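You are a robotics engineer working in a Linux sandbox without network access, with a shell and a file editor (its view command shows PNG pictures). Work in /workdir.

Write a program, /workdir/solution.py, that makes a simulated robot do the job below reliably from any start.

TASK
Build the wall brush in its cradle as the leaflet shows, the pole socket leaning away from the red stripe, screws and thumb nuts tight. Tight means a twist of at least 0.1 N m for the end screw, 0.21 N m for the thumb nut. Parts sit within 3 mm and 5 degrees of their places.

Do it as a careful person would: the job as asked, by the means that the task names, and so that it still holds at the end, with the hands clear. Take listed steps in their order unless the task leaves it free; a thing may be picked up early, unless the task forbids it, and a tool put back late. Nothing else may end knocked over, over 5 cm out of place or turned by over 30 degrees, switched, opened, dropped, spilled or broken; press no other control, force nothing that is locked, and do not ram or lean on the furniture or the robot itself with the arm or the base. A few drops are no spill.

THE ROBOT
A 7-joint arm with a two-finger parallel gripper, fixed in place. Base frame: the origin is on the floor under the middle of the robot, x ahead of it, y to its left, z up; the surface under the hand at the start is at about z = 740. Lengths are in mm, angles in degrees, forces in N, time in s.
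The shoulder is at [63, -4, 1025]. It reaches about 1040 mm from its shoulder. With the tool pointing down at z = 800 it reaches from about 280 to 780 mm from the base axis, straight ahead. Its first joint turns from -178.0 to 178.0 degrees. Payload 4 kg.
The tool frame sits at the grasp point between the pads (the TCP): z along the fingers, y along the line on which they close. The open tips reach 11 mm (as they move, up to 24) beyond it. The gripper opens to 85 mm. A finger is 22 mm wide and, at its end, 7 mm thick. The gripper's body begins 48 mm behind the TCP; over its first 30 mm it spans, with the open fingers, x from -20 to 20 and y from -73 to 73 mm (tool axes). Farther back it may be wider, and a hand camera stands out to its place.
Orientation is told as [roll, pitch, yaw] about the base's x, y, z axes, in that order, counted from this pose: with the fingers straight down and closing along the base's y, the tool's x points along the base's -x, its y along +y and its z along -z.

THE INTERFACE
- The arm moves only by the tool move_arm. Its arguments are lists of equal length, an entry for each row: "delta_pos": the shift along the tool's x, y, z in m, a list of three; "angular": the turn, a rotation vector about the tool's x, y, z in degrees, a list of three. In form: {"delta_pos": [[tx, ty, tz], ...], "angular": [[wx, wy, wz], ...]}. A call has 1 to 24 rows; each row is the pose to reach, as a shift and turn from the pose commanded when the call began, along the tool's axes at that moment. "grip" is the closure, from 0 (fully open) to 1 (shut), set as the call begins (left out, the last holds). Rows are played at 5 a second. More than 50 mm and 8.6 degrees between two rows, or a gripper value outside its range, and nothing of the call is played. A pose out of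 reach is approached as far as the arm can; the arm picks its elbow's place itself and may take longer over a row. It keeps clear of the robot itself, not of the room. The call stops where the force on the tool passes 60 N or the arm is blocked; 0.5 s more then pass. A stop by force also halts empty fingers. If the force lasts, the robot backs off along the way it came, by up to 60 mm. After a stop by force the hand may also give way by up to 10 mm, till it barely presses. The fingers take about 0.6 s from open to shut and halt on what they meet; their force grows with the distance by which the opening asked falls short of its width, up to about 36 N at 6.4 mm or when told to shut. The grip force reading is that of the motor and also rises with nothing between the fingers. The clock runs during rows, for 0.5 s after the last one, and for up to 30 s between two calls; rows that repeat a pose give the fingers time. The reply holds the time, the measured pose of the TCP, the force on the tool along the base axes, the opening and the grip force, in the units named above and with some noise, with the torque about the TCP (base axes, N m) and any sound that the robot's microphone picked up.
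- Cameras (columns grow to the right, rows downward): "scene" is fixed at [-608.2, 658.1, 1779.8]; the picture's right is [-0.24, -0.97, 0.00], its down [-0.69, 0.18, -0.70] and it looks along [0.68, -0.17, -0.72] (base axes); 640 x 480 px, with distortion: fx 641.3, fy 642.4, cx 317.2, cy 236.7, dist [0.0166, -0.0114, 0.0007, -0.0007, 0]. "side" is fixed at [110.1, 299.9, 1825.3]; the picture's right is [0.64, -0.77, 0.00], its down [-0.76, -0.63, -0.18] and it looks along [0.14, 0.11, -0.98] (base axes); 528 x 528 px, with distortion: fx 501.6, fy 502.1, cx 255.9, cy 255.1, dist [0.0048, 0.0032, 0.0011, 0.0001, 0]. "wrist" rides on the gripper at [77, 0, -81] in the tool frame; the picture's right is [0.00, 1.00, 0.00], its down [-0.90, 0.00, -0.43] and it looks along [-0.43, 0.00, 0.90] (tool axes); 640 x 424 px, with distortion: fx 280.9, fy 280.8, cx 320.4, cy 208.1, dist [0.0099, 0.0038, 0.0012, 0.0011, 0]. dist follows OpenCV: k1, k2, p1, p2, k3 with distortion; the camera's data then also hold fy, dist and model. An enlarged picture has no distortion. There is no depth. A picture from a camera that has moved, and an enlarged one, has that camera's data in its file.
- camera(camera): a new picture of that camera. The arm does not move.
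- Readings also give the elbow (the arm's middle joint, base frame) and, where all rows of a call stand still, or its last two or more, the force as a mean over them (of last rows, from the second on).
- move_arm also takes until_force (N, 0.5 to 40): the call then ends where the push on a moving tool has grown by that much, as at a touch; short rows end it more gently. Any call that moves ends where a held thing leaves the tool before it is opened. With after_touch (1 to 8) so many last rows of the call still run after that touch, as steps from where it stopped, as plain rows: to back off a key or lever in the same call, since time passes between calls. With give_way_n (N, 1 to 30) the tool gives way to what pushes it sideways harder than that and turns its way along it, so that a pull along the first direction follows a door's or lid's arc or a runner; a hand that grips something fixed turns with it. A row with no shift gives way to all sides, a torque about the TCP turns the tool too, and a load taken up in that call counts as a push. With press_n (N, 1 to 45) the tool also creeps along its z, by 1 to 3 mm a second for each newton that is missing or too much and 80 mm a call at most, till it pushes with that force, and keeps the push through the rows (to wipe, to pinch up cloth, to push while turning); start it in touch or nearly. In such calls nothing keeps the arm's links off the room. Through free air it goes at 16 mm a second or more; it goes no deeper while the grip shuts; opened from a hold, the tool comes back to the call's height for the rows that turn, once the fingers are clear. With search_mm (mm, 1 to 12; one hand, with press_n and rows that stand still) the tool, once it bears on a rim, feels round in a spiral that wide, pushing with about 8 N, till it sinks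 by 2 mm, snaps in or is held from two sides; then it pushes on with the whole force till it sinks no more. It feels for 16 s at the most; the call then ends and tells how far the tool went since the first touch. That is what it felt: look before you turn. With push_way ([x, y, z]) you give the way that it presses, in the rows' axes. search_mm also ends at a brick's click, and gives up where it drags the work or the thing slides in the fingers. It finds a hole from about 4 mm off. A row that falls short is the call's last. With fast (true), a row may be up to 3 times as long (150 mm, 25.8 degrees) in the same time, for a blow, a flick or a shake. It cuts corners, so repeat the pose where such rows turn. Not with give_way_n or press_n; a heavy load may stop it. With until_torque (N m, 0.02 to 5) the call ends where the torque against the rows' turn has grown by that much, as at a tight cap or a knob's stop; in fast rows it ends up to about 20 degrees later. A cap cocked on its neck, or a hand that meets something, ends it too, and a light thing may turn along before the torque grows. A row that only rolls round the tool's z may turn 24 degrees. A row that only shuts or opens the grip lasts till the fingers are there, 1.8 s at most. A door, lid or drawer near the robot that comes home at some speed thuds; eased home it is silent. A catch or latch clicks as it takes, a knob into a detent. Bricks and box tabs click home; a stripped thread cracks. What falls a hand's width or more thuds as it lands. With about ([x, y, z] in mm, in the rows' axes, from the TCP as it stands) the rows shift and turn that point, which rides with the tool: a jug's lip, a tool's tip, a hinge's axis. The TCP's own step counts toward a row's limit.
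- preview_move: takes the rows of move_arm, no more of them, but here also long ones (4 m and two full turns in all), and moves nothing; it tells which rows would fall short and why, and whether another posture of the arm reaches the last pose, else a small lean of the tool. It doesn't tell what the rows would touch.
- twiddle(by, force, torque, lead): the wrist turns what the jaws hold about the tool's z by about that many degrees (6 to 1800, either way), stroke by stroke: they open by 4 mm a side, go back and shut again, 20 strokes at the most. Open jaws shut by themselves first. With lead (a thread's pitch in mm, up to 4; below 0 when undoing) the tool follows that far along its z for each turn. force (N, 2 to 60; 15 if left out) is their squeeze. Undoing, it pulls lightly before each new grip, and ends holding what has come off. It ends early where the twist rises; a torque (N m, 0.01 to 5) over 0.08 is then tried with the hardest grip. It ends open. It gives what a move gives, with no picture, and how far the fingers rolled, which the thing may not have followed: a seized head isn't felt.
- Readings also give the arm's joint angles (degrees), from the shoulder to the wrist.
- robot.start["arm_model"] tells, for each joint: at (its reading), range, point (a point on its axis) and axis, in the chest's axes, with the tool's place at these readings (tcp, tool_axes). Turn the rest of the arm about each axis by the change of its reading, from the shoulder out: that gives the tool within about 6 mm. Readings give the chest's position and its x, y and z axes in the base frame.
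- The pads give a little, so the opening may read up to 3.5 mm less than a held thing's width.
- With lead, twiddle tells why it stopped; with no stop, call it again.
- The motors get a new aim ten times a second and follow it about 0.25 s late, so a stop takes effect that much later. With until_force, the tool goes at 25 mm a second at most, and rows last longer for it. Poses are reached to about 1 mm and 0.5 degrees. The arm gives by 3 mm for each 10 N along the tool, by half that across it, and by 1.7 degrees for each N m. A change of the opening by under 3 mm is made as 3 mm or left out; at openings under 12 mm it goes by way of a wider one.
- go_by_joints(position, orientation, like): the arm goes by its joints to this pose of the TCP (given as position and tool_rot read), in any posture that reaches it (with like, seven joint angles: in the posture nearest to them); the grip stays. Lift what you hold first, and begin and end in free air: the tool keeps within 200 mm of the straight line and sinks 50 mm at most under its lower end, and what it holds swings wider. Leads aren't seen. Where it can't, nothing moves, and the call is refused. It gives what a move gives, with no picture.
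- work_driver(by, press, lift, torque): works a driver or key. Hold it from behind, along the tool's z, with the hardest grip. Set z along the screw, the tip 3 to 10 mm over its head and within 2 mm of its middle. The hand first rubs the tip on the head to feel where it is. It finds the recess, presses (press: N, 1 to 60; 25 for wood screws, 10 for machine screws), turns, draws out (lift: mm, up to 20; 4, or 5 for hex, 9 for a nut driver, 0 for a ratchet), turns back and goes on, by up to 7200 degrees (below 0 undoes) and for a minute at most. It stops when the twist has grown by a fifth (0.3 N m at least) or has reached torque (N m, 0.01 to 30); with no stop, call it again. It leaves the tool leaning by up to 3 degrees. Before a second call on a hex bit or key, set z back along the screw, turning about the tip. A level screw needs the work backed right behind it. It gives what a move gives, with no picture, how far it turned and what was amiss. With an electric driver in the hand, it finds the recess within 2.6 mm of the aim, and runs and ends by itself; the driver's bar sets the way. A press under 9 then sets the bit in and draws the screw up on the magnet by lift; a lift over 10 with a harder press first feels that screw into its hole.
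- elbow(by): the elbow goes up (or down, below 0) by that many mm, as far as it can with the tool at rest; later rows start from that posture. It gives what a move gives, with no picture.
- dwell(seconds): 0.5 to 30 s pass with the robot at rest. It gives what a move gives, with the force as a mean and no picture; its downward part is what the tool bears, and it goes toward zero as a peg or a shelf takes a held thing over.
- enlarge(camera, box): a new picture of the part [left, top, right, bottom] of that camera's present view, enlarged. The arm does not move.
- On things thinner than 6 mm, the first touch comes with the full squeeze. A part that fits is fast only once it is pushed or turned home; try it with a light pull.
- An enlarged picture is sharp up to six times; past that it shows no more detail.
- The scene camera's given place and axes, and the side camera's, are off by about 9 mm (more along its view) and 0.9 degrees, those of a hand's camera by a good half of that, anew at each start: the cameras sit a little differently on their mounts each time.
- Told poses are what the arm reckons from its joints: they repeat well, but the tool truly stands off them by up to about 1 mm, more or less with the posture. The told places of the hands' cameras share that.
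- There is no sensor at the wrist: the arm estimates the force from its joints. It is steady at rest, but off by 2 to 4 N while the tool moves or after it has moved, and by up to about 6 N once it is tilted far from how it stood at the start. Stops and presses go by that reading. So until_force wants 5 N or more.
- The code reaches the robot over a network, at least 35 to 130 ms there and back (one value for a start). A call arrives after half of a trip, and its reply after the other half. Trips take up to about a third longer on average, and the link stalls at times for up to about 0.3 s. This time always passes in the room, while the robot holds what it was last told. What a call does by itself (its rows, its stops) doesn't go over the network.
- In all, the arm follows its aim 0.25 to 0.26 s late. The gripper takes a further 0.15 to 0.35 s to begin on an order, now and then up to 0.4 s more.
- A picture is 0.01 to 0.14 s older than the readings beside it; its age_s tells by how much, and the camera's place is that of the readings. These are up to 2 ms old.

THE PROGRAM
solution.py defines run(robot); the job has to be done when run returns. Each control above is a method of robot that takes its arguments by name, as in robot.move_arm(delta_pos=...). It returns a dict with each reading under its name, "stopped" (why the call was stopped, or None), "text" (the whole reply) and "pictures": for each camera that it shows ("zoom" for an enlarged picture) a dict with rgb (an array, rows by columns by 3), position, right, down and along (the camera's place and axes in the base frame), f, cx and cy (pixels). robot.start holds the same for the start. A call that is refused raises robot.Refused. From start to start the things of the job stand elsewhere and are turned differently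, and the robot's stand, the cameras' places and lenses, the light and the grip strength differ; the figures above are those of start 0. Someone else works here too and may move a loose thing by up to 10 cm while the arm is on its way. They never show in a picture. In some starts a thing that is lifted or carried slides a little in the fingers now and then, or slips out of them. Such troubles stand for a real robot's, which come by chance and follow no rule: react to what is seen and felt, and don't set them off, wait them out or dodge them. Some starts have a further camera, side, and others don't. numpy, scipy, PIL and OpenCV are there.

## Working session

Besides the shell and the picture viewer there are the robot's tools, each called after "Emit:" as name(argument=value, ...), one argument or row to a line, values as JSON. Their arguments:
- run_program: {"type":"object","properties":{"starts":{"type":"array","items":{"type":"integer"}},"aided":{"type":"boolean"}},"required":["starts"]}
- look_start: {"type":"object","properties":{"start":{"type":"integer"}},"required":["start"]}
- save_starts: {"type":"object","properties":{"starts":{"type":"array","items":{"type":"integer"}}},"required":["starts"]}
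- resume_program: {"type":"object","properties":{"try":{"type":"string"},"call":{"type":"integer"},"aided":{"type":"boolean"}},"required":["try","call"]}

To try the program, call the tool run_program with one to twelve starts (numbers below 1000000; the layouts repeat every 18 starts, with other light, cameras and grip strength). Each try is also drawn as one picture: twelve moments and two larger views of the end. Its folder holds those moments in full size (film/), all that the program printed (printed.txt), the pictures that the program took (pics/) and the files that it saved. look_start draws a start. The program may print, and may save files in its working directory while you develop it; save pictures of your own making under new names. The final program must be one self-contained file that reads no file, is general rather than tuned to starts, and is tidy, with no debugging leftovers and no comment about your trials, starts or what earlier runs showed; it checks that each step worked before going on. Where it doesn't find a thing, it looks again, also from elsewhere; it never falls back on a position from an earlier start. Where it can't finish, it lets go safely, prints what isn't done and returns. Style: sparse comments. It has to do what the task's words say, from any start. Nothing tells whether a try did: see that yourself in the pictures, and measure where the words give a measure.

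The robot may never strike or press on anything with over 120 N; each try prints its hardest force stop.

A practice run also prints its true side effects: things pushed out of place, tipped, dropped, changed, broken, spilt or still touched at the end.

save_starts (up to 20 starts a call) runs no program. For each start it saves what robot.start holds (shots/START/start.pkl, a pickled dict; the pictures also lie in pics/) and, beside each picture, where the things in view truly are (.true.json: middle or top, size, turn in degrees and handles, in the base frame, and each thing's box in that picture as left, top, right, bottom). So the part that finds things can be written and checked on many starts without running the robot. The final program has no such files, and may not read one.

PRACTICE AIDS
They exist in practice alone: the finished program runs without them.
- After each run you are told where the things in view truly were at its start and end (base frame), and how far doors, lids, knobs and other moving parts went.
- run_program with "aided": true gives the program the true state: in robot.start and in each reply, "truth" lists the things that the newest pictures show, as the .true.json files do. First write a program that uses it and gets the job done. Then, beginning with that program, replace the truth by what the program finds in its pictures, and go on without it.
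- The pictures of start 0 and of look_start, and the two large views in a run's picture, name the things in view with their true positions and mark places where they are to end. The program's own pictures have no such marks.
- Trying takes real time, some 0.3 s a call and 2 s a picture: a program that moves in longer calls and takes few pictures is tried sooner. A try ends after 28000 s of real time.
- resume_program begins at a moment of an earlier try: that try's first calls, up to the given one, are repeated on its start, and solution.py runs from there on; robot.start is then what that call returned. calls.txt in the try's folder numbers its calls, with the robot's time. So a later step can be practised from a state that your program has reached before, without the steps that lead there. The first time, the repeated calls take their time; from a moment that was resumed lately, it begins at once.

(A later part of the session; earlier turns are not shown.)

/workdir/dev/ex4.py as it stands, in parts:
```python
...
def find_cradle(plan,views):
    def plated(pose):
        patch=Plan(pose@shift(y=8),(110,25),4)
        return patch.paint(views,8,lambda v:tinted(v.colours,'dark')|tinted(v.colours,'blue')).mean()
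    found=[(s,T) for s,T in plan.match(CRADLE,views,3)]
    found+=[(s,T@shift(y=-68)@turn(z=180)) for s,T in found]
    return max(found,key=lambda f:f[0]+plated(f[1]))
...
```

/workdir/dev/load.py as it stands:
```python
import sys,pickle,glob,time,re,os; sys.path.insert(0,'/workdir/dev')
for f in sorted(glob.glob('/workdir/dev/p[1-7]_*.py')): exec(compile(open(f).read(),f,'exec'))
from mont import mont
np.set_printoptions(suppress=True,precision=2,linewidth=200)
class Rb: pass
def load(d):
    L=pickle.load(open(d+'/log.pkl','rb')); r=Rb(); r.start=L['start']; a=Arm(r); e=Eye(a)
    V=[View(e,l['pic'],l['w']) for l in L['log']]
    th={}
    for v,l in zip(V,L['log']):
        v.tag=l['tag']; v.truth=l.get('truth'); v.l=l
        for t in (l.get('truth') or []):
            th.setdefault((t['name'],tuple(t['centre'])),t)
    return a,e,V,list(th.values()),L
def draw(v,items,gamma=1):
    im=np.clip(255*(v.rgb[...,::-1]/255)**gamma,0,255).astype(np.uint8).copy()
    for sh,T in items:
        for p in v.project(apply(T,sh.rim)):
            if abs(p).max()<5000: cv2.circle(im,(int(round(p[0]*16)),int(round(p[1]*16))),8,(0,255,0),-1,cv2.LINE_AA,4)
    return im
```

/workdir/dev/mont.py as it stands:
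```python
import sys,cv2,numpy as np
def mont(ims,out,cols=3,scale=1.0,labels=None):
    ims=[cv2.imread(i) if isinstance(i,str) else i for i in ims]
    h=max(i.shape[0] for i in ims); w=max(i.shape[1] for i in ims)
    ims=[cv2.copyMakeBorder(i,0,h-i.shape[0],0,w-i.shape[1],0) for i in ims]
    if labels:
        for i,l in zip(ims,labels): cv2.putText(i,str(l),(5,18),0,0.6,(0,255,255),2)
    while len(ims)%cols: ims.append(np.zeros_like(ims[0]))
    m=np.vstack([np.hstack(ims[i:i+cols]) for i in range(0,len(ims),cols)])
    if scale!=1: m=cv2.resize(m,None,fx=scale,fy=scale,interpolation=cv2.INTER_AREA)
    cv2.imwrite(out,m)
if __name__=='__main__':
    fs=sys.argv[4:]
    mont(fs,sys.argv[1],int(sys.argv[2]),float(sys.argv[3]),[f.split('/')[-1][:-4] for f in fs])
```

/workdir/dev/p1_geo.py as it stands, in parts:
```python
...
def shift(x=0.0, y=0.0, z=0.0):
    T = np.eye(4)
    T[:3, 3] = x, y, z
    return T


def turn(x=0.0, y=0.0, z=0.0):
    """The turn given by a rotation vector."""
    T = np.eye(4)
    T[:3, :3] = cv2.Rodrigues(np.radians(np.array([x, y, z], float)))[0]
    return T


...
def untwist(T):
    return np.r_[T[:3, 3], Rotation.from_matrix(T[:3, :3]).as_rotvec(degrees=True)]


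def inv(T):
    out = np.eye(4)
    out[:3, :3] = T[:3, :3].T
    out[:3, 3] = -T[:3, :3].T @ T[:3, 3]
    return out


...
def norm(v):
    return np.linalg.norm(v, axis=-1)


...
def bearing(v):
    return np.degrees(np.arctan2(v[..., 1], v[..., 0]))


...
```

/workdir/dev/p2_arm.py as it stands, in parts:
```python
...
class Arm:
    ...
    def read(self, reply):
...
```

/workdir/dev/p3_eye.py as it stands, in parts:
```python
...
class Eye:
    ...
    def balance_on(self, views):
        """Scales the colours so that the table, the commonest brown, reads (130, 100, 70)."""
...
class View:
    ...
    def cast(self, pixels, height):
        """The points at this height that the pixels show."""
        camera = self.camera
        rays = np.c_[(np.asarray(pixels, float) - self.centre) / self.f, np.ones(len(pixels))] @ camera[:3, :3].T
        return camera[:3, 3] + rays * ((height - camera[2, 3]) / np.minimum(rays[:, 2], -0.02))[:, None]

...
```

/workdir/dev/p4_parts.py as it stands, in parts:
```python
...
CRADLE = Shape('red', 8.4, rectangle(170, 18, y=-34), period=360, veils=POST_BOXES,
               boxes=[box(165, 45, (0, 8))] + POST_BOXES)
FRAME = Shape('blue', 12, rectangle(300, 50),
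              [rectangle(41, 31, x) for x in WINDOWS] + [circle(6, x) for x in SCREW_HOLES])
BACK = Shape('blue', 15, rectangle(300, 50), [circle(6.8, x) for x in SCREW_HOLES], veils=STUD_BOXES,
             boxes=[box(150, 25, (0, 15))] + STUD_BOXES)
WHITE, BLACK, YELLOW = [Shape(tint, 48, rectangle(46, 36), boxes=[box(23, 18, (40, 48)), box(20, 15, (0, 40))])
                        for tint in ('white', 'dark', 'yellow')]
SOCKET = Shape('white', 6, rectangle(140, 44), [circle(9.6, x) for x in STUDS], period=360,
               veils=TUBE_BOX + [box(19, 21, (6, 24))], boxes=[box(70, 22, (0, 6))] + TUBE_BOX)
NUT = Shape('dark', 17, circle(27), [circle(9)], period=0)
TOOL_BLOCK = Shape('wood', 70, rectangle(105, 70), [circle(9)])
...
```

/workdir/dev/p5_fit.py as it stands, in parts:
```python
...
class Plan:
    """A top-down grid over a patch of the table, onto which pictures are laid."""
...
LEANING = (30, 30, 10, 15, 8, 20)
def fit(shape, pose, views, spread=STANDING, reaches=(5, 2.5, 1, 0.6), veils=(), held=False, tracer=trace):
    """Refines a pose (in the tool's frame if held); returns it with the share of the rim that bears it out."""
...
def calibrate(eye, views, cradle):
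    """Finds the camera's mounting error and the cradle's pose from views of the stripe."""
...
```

```bash
cd /workdir
cat > dev/ev1.py <<'E'
exec(open('/workdir/dev/load.py').read())
exec(open('/workdir/dev/ex4.py').read().split('def vantage')[0])
SH={'brush frame':FRAME,'brush back':BACK,'vinyl bristle block':WHITE,'concrete bristle block':BLACK,'grout bristle block':YELLOW,'pole socket':SOCKET,'thumb nut':NUT,'driver':TOOL_BLOCK}
def prep(d):
    a,e,V,th,L=load(d); S=[v for v in V if v.tag=='survey']; e.balance_on(S)
    if os.path.exists(d+'/cal.pkl'): e.error,C=pickle.load(open(d+'/cal.pkl','rb')); return a,e,V,th,S,C
    az=bearing(S[3].tool[:3,3]-a.shoulder)-8
    s,C=find_cradle(Plan(shift(60,0,740)@turn(z=az-90)@shift(0,560),(600,380),3),S)
    C,q=calibrate(e,[v for v in V if v.tag=='cal'],C); pickle.dump((e.error,C),open(d+'/cal.pkl','wb'))
    return a,e,V,th,S,C
def true_pose(t):
    T=shift(*t['centre'][:2],740)@turn(z=t['yaw'])
    if t['name']=='pole socket': T=T@shift(y=-15)
    if t['name']=='brush frame': T=shift(z=t['centre'][2]-746)@T
    return T
if __name__=='__main__':
  ims=[]
  for d in sys.argv[1:]:
    a,e,V,th,S,C=prep(d); print(d)
    print('  cal views',*[untwist(inv(C)@fit(CRADLE,C,[v])[0])[[0,1,5]] for v in V if v.tag=='cal'])
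    for v in V:
        if v.tag not in SH: continue
        sh=SH[v.tag]; mid=v.cast(np.array([[320,212.]]),760)[0]
        c=[t for t in th if t['name']==('tool block' if v.tag=='driver' else v.tag)]
        if not c: continue
        t=min(c,key=lambda t:norm(np.array(t['centre'])-mid)); T=true_pose(t)
        F,q=fit(sh,T@shift(2,-2)@turn(z=1),[v],LEANING if sh is FRAME else (30,30,10,.1,.1,20),reaches=(9,5,2.5,1,.6) if sh is FRAME else (5,2.5,1,.6))
        print('  ',v.tag[:12],round(q,2),untwist(inv(T)@F),t['tilt'])
        ims.append(draw(v,[(sh,F)]))
  mont(ims[:18],'/workdir/pics/a.png',5,0.6)
E
python3 dev/ev1.py runs/006_*
```

```text
runs/006_start36
  cal views [-0.06  0.04  0.  ] [-0.06 -0.   -0.01] [ 0.   -0.07 -0.01] [ 0.08 -0.02 -0.04] [-0.01  0.04 -0.  ] [0.04 0.01 0.02]
   driver 0.73 [-0.76  1.03 -0.41  0.    0.   -0.42] 0
   pole socket 1.0 [-0.4   1.11  2.05  0.   -0.   -0.33] 0
   thumb nut 1.0 [-0.49  0.97  4.   -0.    0.    7.11] 0
   thumb nut 1.0 [ 0.73 -0.09  3.68 -0.   -0.   -2.31] 0
   brush back 1.0 [-0.04 -0.53  0.2  -0.   -0.01  0.45] 0
   brush frame 1.0 [0.61 0.26 0.27 6.71 0.4  0.17] 7
   concrete bri 1.0 [-1.25 -0.21 -6.74  0.01  0.01  0.49] 0
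   vinyl bristl 1.0 [ 0.15 -1.16 -0.75  0.    0.    0.49] 0
   grout bristl 0.98 [ 1.02 -0.29 -1.39  0.    0.   -0.29] 0
runs/006_start4
  cal views [ 0.04 -0.28  0.03] [ 0.12  0.1  -0.05] [-0.13  0.22  0.04] [-0.13 -0.18  0.07] [ 0.29  0.02 -0.09] [-0.17  0.08  0.04]
   driver 0.71 [ 1.8  -1.38 -1.08 -0.   -0.   -0.34] 0
   pole socket 0.97 [-1.62  1.37  1.43 -0.    0.   -0.37] 0
   thumb nut 1.0 [ 0.03  2.46  3.47 -0.   -0.   -3.41] 0
   brush back 1.0 [-1.37  2.47  0.17  0.    0.01 -0.89] 0
   brush frame 0.98 [  0.43   1.38  -0.71 -10.87   2.98   0.15] 12
   thumb nut 1.0 [-1.7  -2.15  3.69  0.01 -0.    6.09] 0
   grout bristl 0.81 [ 2.05 -0.33 -2.24 -0.01 -0.01 -0.4 ] 0
   vinyl bristl 1.0 [ 2.8   0.08 -1.43 -0.   -0.   -0.59] 0
   concrete bri 1.0 [-0.42  2.73 -7.88  0.   -0.02 -0.77] 0
runs/006_start43
  cal views [-0.18  0.16 -0.02] [-0.18 -0.12  0.02] [ 0.23 -0.32 -0.04] [ 0.1   0.11 -0.01] [ 0.05  0.09 -0.  ] [-0.01  0.01  0.  ]
   driver 0.71 [ 0.18 -0.93 -0.62  0.   -0.   -0.34] 0
   thumb nut 1.0 [ 0.26 -1.19  3.56  0.   -0.    4.15] 0
   pole socket 1.0 [-0.59  0.45  1.92  0.    0.    0.03] 0
   thumb nut 1.0 [-0.45 -0.75  3.69  0.   -0.    5.39] 0
   brush frame 1.0 [ -1.19  -1.95  -0.15 -14.62   0.19  -0.3 ] 15
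   brush back 0.99 [-1.9  -0.6   0.02 -0.    0.    0.41] 0
   concrete bri 0.83 [ 0.57  1.   -6.76  0.    0.02  0.37] 0
   grout bristl 0.96 [ 0.71  0.47 -1.26  0.   -0.    0.4 ] 0
   vinyl bristl 1.0 [-1.41 -0.46 -1.23 -0.    0.    0.56] 0
runs/006_start53
  cal views [ 0.11 -0.13  0.  ] [-0.04 -0.06 -0.05] [-0.03  0.18  0.05] [ 0.03 -0.18 -0.03] [ 0.08  0.11 -0.08] [-0.12  0.05  0.06]
   driver 0.78 [ 1.88 -0.02 -0.42 -0.   -0.01 -0.27] 0
   thumb nut 0.98 [-0.03 -1.82  3.63  0.   -0.   -1.97] 0
   pole socket 1.0 [-0.02 -1.39  1.37 -0.    0.   -0.19] 0
   thumb nut 1.0 [ 0.61  0.19  3.59  0.   -0.    4.05] 0
   brush back 1.0 [-0.19  1.55  0.3   0.   -0.    0.07] 0
   grout bristl 0.78 [ 0.45  1.23 -0.96  0.01 -0.   -0.05] 0
   brush frame 1.0 [ 1.37 -0.93 -0.55  0.21 -2.62 -0.09] 3
   vinyl bristl 0.98 [ 1.35  0.42 -0.62 -0.   -0.   -0.05] 0
   concrete bri 0.89 [ 0.04 -0.48 -5.98  0.    0.02 -0.42] 0
```

View /workdir/pics/a.png

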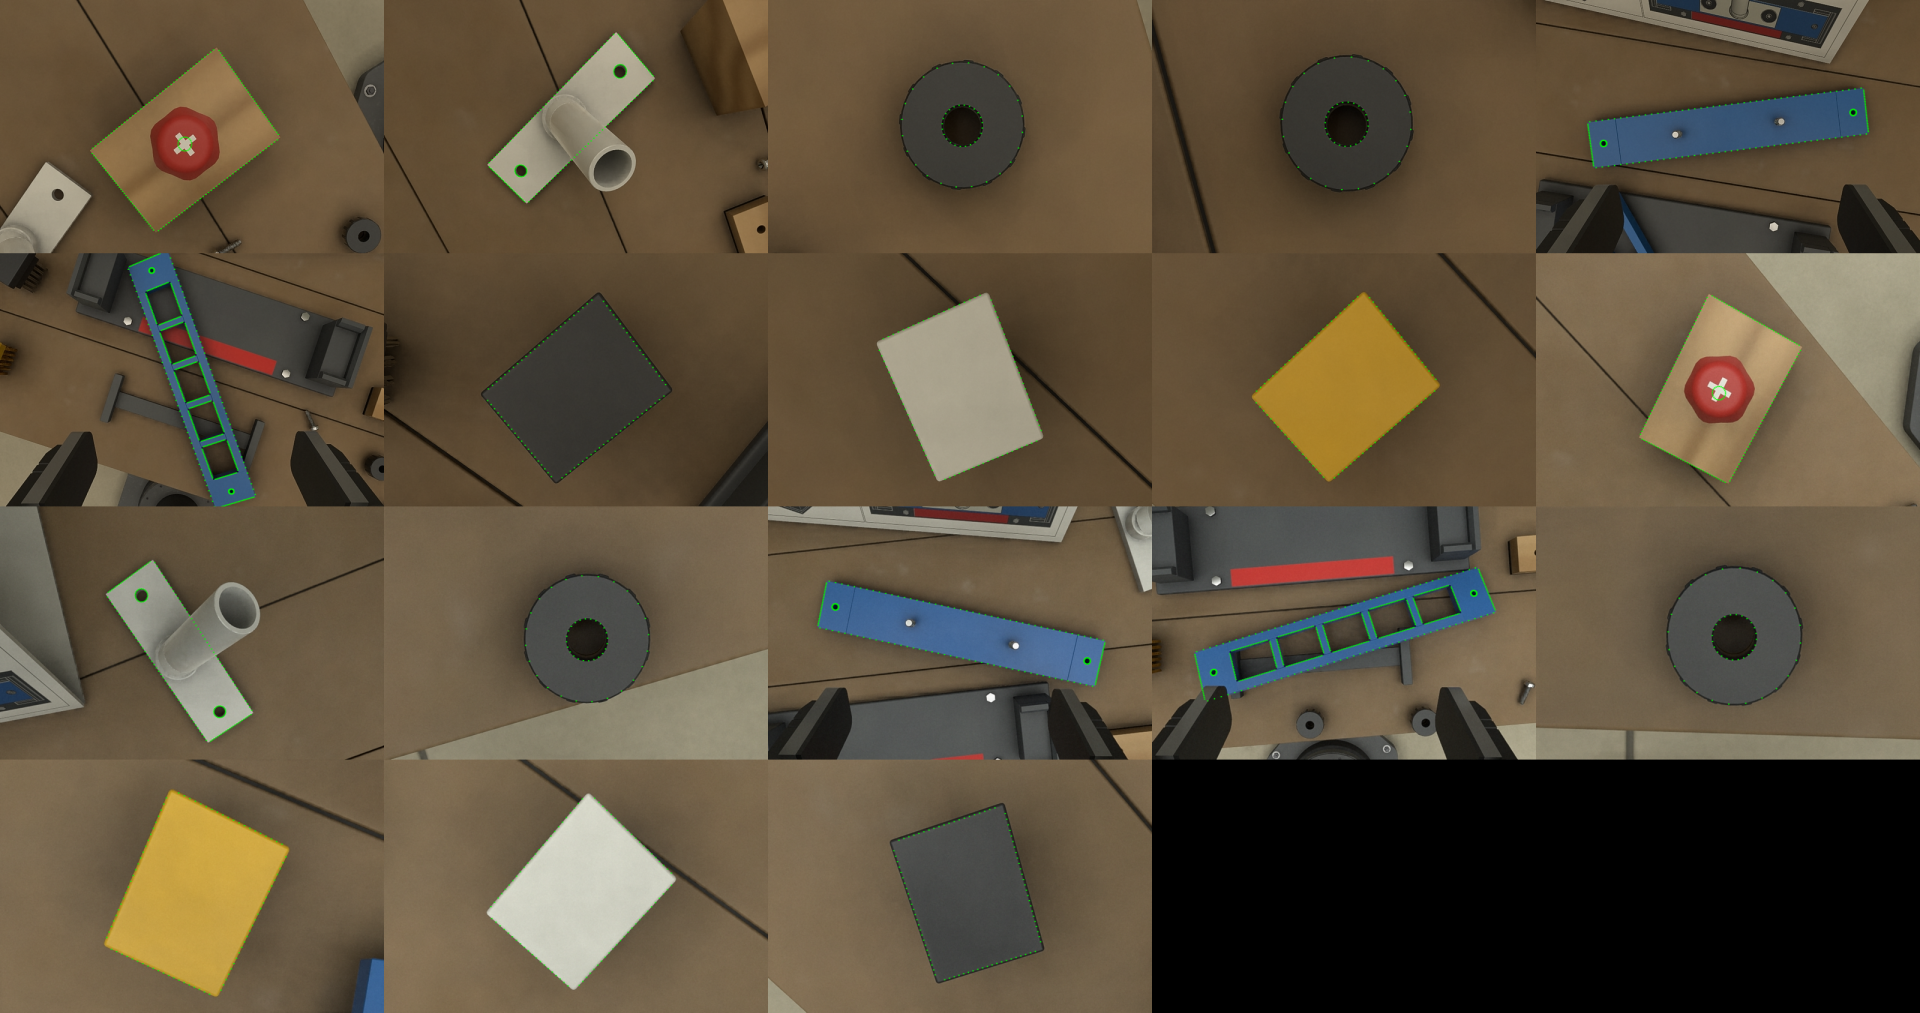

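```bash
cd /workdir; ls dev runs; wc -l dev/*.py; cat dev/p1_geo.py dev/p2_arm.py
```

```text
dev:
base0.py
cal0.py
cal1.npy
ev1.py
ex1.py
ex2.py
ex3.py
ex4.py
load.py
mont.py
p1_geo.py
p2_arm.py
p3_eye.py
p4_parts.py
p5_fit.py
tr.py
tri.py

runs:
002_start0
003_start1
004_start1
005_start22
005_start30
006_start36
006_start4
006_start43
006_start53
   38 dev/base0.py
   59 dev/cal0.py
   30 dev/ev1.py
   18 dev/ex1.py
   43 dev/ex2.py
   21 dev/ex3.py
   71 dev/ex4.py
   20 dev/load.py
   14 dev/mont.py
  180 dev/p1_geo.py
  202 dev/p2_arm.py
  100 dev/p3_eye.py
   74 dev/p4_parts.py
  171 dev/p5_fit.py
    7 dev/tr.py
   14 dev/tri.py
 1062 total
"""Builds the wall brush in its cradle, guided by the wrist camera. Lengths in mm, angles in degrees."""
import itertools

import cv2
import numpy as np
from scipy import ndimage
from scipy.optimize import least_squares
from scipy.spatial.transform import Rotation

UP = np.array([0.0, 0.0, 1.0])
TOOL_DOWN = np.diag([-1.0, 1.0, -1.0, 1.0])


class Trouble(Exception):
    """A step did not work out."""


# ---------------------------------------------------------------- geometry

def shift(x=0.0, y=0.0, z=0.0):
    T = np.eye(4)
    T[:3, 3] = x, y, z
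    return T


def turn(x=0.0, y=0.0, z=0.0):
    """The turn given by a rotation vector."""
    T = np.eye(4)
    T[:3, :3] = cv2.Rodrigues(np.radians(np.array([x, y, z], float)))[0]
    return T


def twist(v):
    return shift(*v[:3]) @ turn(*v[3:6])


def untwist(T):
    return np.r_[T[:3, 3], Rotation.from_matrix(T[:3, :3]).as_rotvec(degrees=True)]


def inv(T):
    out = np.eye(4)
    out[:3, :3] = T[:3, :3].T
    out[:3, 3] = -T[:3, :3].T @ T[:3, 3]
    return out


def apply(T, points):
    return np.asarray(points, float) @ T[:3, :3].T + T[:3, 3]


def norm(v):
    return np.linalg.norm(v, axis=-1)


def unit(v):
    v = np.asarray(v, float)
    return v / np.maximum(norm(v), 1e-9)[..., None]


def wrap(angle, period=360.0):
    return (angle + period / 2) % period - period / 2


def bearing(v):
    return np.degrees(np.arctan2(v[..., 1], v[..., 0]))


def heading(T):
    return float(bearing(T[:3, 0]))


def slope(T):
    return float(np.degrees(np.arccos(np.clip(T[2, 2], -1, 1))))


def gap(A, B):
    """Distance and angle between two poses."""
    v = untwist(inv(A) @ B)
    return norm(v[:3]), norm(v[3:])


def tool_pose(position, yaw, lean=(0.0, 0.0)):
    """Fingers down at this yaw, then swung so that they point along the level vector lean by its length."""
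    return shift(*position) @ turn(lean[1], -lean[0], 0) @ turn(z=yaw) @ TOOL_DOWN


def yaw_and_lean(T):
    z = T[:3, 2]
    lean = unit(z[:2]) * np.degrees(np.arccos(np.clip(-z[2], -1, 1)))
    return heading(turn(-lean[1], lean[0], 0) @ T @ TOOL_DOWN), lean


def polar(radius, angle):
    return radius * np.array([np.cos(np.radians(angle)), np.sin(np.radians(angle))])


def box(x, y, z):
    """A box as (pose, half sizes); each argument is a (low, high) pair or a half size."""
    ends = np.array([(-a, a) if np.isscalar(a) else sorted(a) for a in (x, y, z)], float)
    return shift(*ends.mean(1)), (ends[:, 1] - ends[:, 0]) / 2


def bar(a, b, half_x, half_y):
    """A box from a to b, both given as (y, z)."""
    (y, z), (dy, dz) = np.add(a, b) / 2, np.subtract(b, a)
    return (shift(0, y, z) @ turn(x=-np.degrees(np.arctan2(dy, dz))),
            np.array([half_x, half_y, np.hypot(dy, dz) / 2]))


def placed(T, boxes):
    return [(T @ pose, half) for pose, half in boxes]


def skin(boxes, spacing):
    """Points that cover the faces of the boxes."""
    out = []
    for pose, half in boxes:
        axes = [np.linspace(-h, h, int(np.ceil(2 * h / spacing)) + 1) for h in half]
        grid = np.stack(np.meshgrid(*axes), -1).reshape(-1, 3)
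        out.append(apply(pose, grid[(np.abs(grid) >= half - 1e-6).any(1)]))
    return np.concatenate(out)


def distance(points, boxes):
    """Signed distance from each point to the nearest box."""
    best = np.full(points.shape[:-1], 1e3, np.float32)
    points = points.astype(np.float32)
    for pose, half in boxes:
        back = inv(pose).astype(np.float32)
        d = np.abs(points @ back[:3, :3].T + back[:3, 3]) - half.astype(np.float32)
        outside = np.maximum(d, 0)
        deepest = np.maximum(np.maximum(d[..., 0], d[..., 1]), d[..., 2])
        best = np.minimum(best, np.sqrt(np.einsum('...i,...i', outside, outside)) + np.minimum(deepest, 0))
    return best


def hidden(eye, points, boxes, margin=0.0):
    """Which points lie behind a box as seen from the eye."""
    out = np.zeros(len(points), bool)
    for pose, half in boxes:
        back = inv(pose)
        start = apply(back, eye)
        ray = apply(back, points) - start
        ray[np.abs(ray) < 1e-9] = 1e-9
        a, b = (-half - margin - start) / ray, (half + margin - start) / ray
        enter, leave = np.minimum(a, b).max(1), np.maximum(a, b).min(1)
        out |= (enter < leave) & (enter > 0) & (enter < 1)
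    return out


# ---------------------------------------------------------------- the hand

def fingertip(opening):
    """How far the tips reach beyond the TCP."""
    return float(np.sqrt(57.5 ** 2 - (opening / 2 - 5.7) ** 2) - 33.3)


def finger_boxes(opening):
    tip, out = fingertip(opening), []
    knuckle = np.array([62, -63 - 24 * opening / 85])
    for side in (1, -1):
        y, mirror = side * opening / 2, np.array([side, 1])
        out += [box(11, (y, y + side * 7.5), (tip - 16, tip)),
                box(11, (y, y + side * 13), (tip - 38, tip - 16)),
                box(14, (y, y + side * 27), (tip - 56, tip - 38)),
                bar((y + side * 24, tip - 46), knuckle * mirror, 14, 9),
                bar((y + side * 8, tip - 44), (side * 13, -77), 20, 7)]
    return out


PALM = [box(20, 45, (-100, -52)), box(36, 40, (-142, -72))]
HAND_BODY = PALM + [box(44, 44, (-355, -142)), box((35, 90), 48, (-172, -132)), box((-60, -35), 24, (-150, -95)),
                    box((62, 108), 17, (-116, -72)), box((35, 75), 10, (-135, -95))]
BODY_POINTS = skin(HAND_BODY, 23)


def hand_points(opening):
    fingers = finger_boxes(opening)
    return np.concatenate([skin(fingers[::5], 5.6), skin(fingers, 14), BODY_POINTS])


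# ---------------------------------------------------------------- the arm

class Arm:
    """Reads the robot, tells what it can reach and plays paths."""

    def __init__(self, robot):
        self.robot = robot
        self.read(robot.start)
        model = robot.start['arm_model']
        points = np.array(model['point']) + robot.start['chest position']
        self.shoulder = np.r_[points[0, :2], points[1, 2]]
        self.upper, self.fore = norm(points[3] - points[1]), norm(points[5] - points[3])
        self.hand = norm(np.array(model['tcp']) - model['point'][5])
        self.asked = self.opening

    def read(self, reply):
        self.reply = reply
        if reply.get('position') is not None:
            self.pose = shift(*reply['position'])
            self.pose[:3, :3] = Rotation.from_euler('xyz', reply['tool_rot'], degrees=True).as_matrix()
            self.pose = self.pose @ TOOL_DOWN
            self.opening = reply['gripper_width']
            self.force = np.array(reply['contact_force'])
            self.joints = np.array(reply['joint angles'])
            self.elbow = np.array(reply['elbow'])
        return reply

    def call(self, control, **arguments):
        try:
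            return self.read(getattr(self.robot, control)(**arguments))
        except self.robot.Refused as refusal:
            raise Trouble(f'{control} was refused: {refusal}')

    def posture(self, poses):
        """Joint angles and elbow places for these poses, with the elbow at its highest."""
        poses = np.asarray(poses).reshape(-1, 4, 4)
        z, y = poses[:, :3, 2], poses[:, :3, 1]
        d = poses[:, :3, 3] - self.hand * z - self.shoulder
        a, b, length = self.upper, self.fore, norm(d)
        bend = np.arccos(np.clip((length ** 2 - a * a - b * b) / (2 * a * b), -1, 1))
        pitch = np.arccos(d[:, 2] / length) - np.arctan2(b * np.sin(bend), a + b * np.cos(bend))
        out = unit(d * [1, 1, 0])
        across = np.cross(UP, out)
        elbow = self.shoulder + a * (out * np.sin(pitch)[:, None] + UP * np.cos(pitch)[:, None])
        fore = out * np.sin(pitch + bend)[:, None] + UP * np.cos(pitch + bend)[:, None]
        hinge = unit(np.cross(fore, z))

        def between(u, v, axis):
            return np.arctan2((np.cross(u, v) * axis).sum(1), (u * v).sum(1))

        angles = [np.radians(bearing(d)), pitch, 0 * pitch, bend, between(across, hinge, -fore),
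                  between(fore, z, hinge), between(hinge, -y, -z)]
        return np.degrees(np.stack(angles, 1)), elbow

    def slack(self, poses):
        """Degrees that each pose leaves to the nearest joint limit or singularity."""
        q = self.posture(poses)[0]
        return np.min([q[:, 3] - 12, 141 - q[:, 3], 160 - np.abs(q[:, 4]), q[:, 5] - 16, 113 - q[:, 5],
                       166 - np.abs(q[:, 6])], 0)

    def within_reach(self, pose):
        """The pose, drawn in or pushed out as far as the arm's length asks."""
        d = pose[:3, 3] - self.hand * pose[:3, 2] - self.shoulder
        spans = [self.upper ** 2 + self.fore ** 2 + 2 * self.upper * self.fore * np.cos(np.radians(bend))
                 for bend in (140, 12.5)]
        near, far = np.sqrt(np.maximum(np.array(spans) - d[2] ** 2, 1))
        radius = norm(d[:2])
        return shift(*(unit(d[:2]) * (np.clip(radius, near, far) - radius))) @ pose

    def raise_elbow(self):
        drop = self.posture(self.pose)[1][0, 2] - self.elbow[2]
        if drop > 6:
            self.call('elbow', by=float(drop + 5))

    def play(self, poses, rest=1, **options):
        """One row for each pose; returns why the arm stopped, or None."""
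        poses = list(poses) + [poses[-1]] * rest
        while poses:
            count = min(len(poses), 24)
            rows = np.array([untwist(inv(self.pose) @ pose) for pose in poses[:count]])
            far = np.flatnonzero(norm(rows[:, 3:]) > 100)
            count = far[0] if len(far) else count
            reply = self.call('move_arm', delta_pos=(rows[:count, :3] / 1000).tolist(),
                              angular=rows[:count, 3:].tolist(), **options)
            if reply['stopped']:
                return reply['stopped']
            poses = poses[count:]
        return None

    def line(self, goal, step=25.0, **options):
        v = untwist(inv(self.pose) @ goal)
        count = int(np.ceil(max(norm(v[:3]) / step, norm(v[3:]) / 6, 1)))
        return self.play([self.pose @ twist(v * (i + 1) / count) for i in range(count)], **options)

    def settle(self, goal, within=0.2):
        for _ in range(4):
            away, angle = gap(self.pose, goal)
            if away < within and angle < 0.12:
                return
            if self.line(goal, step=12):
                raise Trouble('the hand met something')

    def grip(self, opening):
        self.asked = opening
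        self.play([self.pose], rest=4, grip=float(np.clip(1 - opening / 85, 0, 1)))

    def sweep(self, start, goal, laps=0):
        """Poses from start to goal, a row apart, turning the long way round if laps is not 0."""
        (yaw0, lean0), (yaw1, lean1) = yaw_and_lean(start), yaw_and_lean(goal)
        spin, way = wrap(yaw1 - yaw0) + 360 * laps, goal[:3, 3] - start[:3, 3]
        count = int(np.ceil(max(norm(way) / 28, np.hypot(spin, norm(lean1 - lean0)) / 6, 1)))
        return [self.within_reach(tool_pose(start[:3, 3] + t * way, yaw0 + t * spin, lean0 + t * (lean1 - lean0)))
                for t in np.arange(1, count) / count] + [goal]

    def link(self, start, goal):
        """A sweep that the joints can follow, or None."""
        for laps in (0, 1, -1):
            path = self.sweep(start, goal, laps)
            q = self.posture([start] + path)[0]
            if self.slack(path).min() > min(-1, self.slack(start)[0] - 1) and np.abs(np.diff(q, axis=0)).max() < 40:
                return path
        return None

    def clearance(self, poses, points, boxes):
        """For each pose, the least distance of the points (tool frame) and the forearm from the boxes."""
        poses = np.asarray(poses).reshape(-1, 4, 4)
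        wrist, elbow = poses[:, :3, 3] - self.hand * poses[:, :3, 2], self.posture(poses)[1]
        forearm = wrist[:, None] + np.linspace(0, 1, 7)[:, None] * (elbow - wrist)[:, None]
        cloud = points @ poses[:, :3, :3].transpose(0, 2, 1) + poses[:, None, :3, 3]
        low, high = cloud.min((0, 1)), cloud.max((0, 1))
        near = [(pose, half) for pose, half in boxes
                if (np.abs(pose[:3, 3] - (low + high) / 2) - np.abs(pose[:3, :3]) @ half < (high - low) / 2 + 45).all()]
        return np.minimum(np.minimum(distance(cloud, near).min(1), distance(forearm, boxes).min(1) - 55), 45)

    def route(self, goal, points, boxes, margin=22.0):
        """A free path to the goal: up, over and down, as low as it can be."""
        start = self.pose
        ends = self.clearance([start, goal], points, boxes)

        def free(path):
            steps = np.array([start] + path)
            run = np.cumsum(norm(np.diff(steps[:, :3, 3], axis=0))
                            + 100 * norm(np.diff(steps[:, :3, :2], axis=0).reshape(-1, 6)))
            need = np.minimum(np.minimum(ends[0] - 2 + 0.2 * run, ends[1] - 2 + 0.2 * (run[-1] - run)), margin)
            return (self.clearance(path, points, boxes) >= need).all()

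        def raised(pose, height):
            return self.within_reach(shift(z=max(height - pose[2, 3], 0)) @ pose)

        def candidates():
            yield [goal]
            base = max(start[2, 3], goal[2, 3])
            for extra in (0, 30, 60, 100, 150, 210, 280):
                yield [raised(start, base + extra), raised(goal, base + extra), goal]
            random = np.random.default_rng(0)
            for _ in range(250):
                height = base + random.uniform(0, 280)
                middle = (start[:3, 3] + goal[:3, 3]) / 2 + random.normal(0, 110, 3)
                via = tool_pose([*middle[:2], height], random.uniform(0, 360), random.normal(0, 14, 2))
                yield [raised(start, start[2, 3] + random.uniform(0, 1) * (height - start[2, 3])),
                       self.within_reach(via),
                       raised(goal, goal[2, 3] + random.uniform(0, 1) * (height - goal[2, 3])), goal]

        for stops in candidates():
            path = []
            for stop in stops:
                last = path[-1] if path else start
                leg = [] if path and max(gap(last, stop)) < 0.01 else self.link(last, stop)
                if leg is None:
                    break
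                path += leg
            else:
                if free(path):
                    return path
        raise Trouble('no free way was found')

    def travel(self, goal, points, boxes):
        for _ in range(4):
            path = self.route(goal, points, boxes)
            while path:
                stopped = self.play(path[:14], rest=0 if path[14:] else 1)
                if stopped and 'force' in stopped:
                    raise Trouble('the hand met something on its way')
                self.raise_elbow()
                if stopped or gap(self.pose, path[:14][-1])[0] > 12:
                    break
                path = path[14:]
            if max(gap(self.pose, goal)) < 3:
                return
            self.mend_posture()
        raise Trouble('the arm did not get to its goal')

    def mend_posture(self):
        """Brings the joints back to the elbow-up posture that all plans assume."""
        wanted = self.posture(self.pose)[0][0]
        wanted[6] = np.clip(wanted[6], -172, 172)
        if np.abs(wanted - self.joints).max() > 45:
            angles = Rotation.from_matrix((self.pose @ TOOL_DOWN)[:3, :3]).as_euler('xyz', degrees=True)
            self.call('go_by_joints', position=self.pose[:3, 3].tolist(), orientation=angles.tolist(),
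                      like=wanted.tolist())
```

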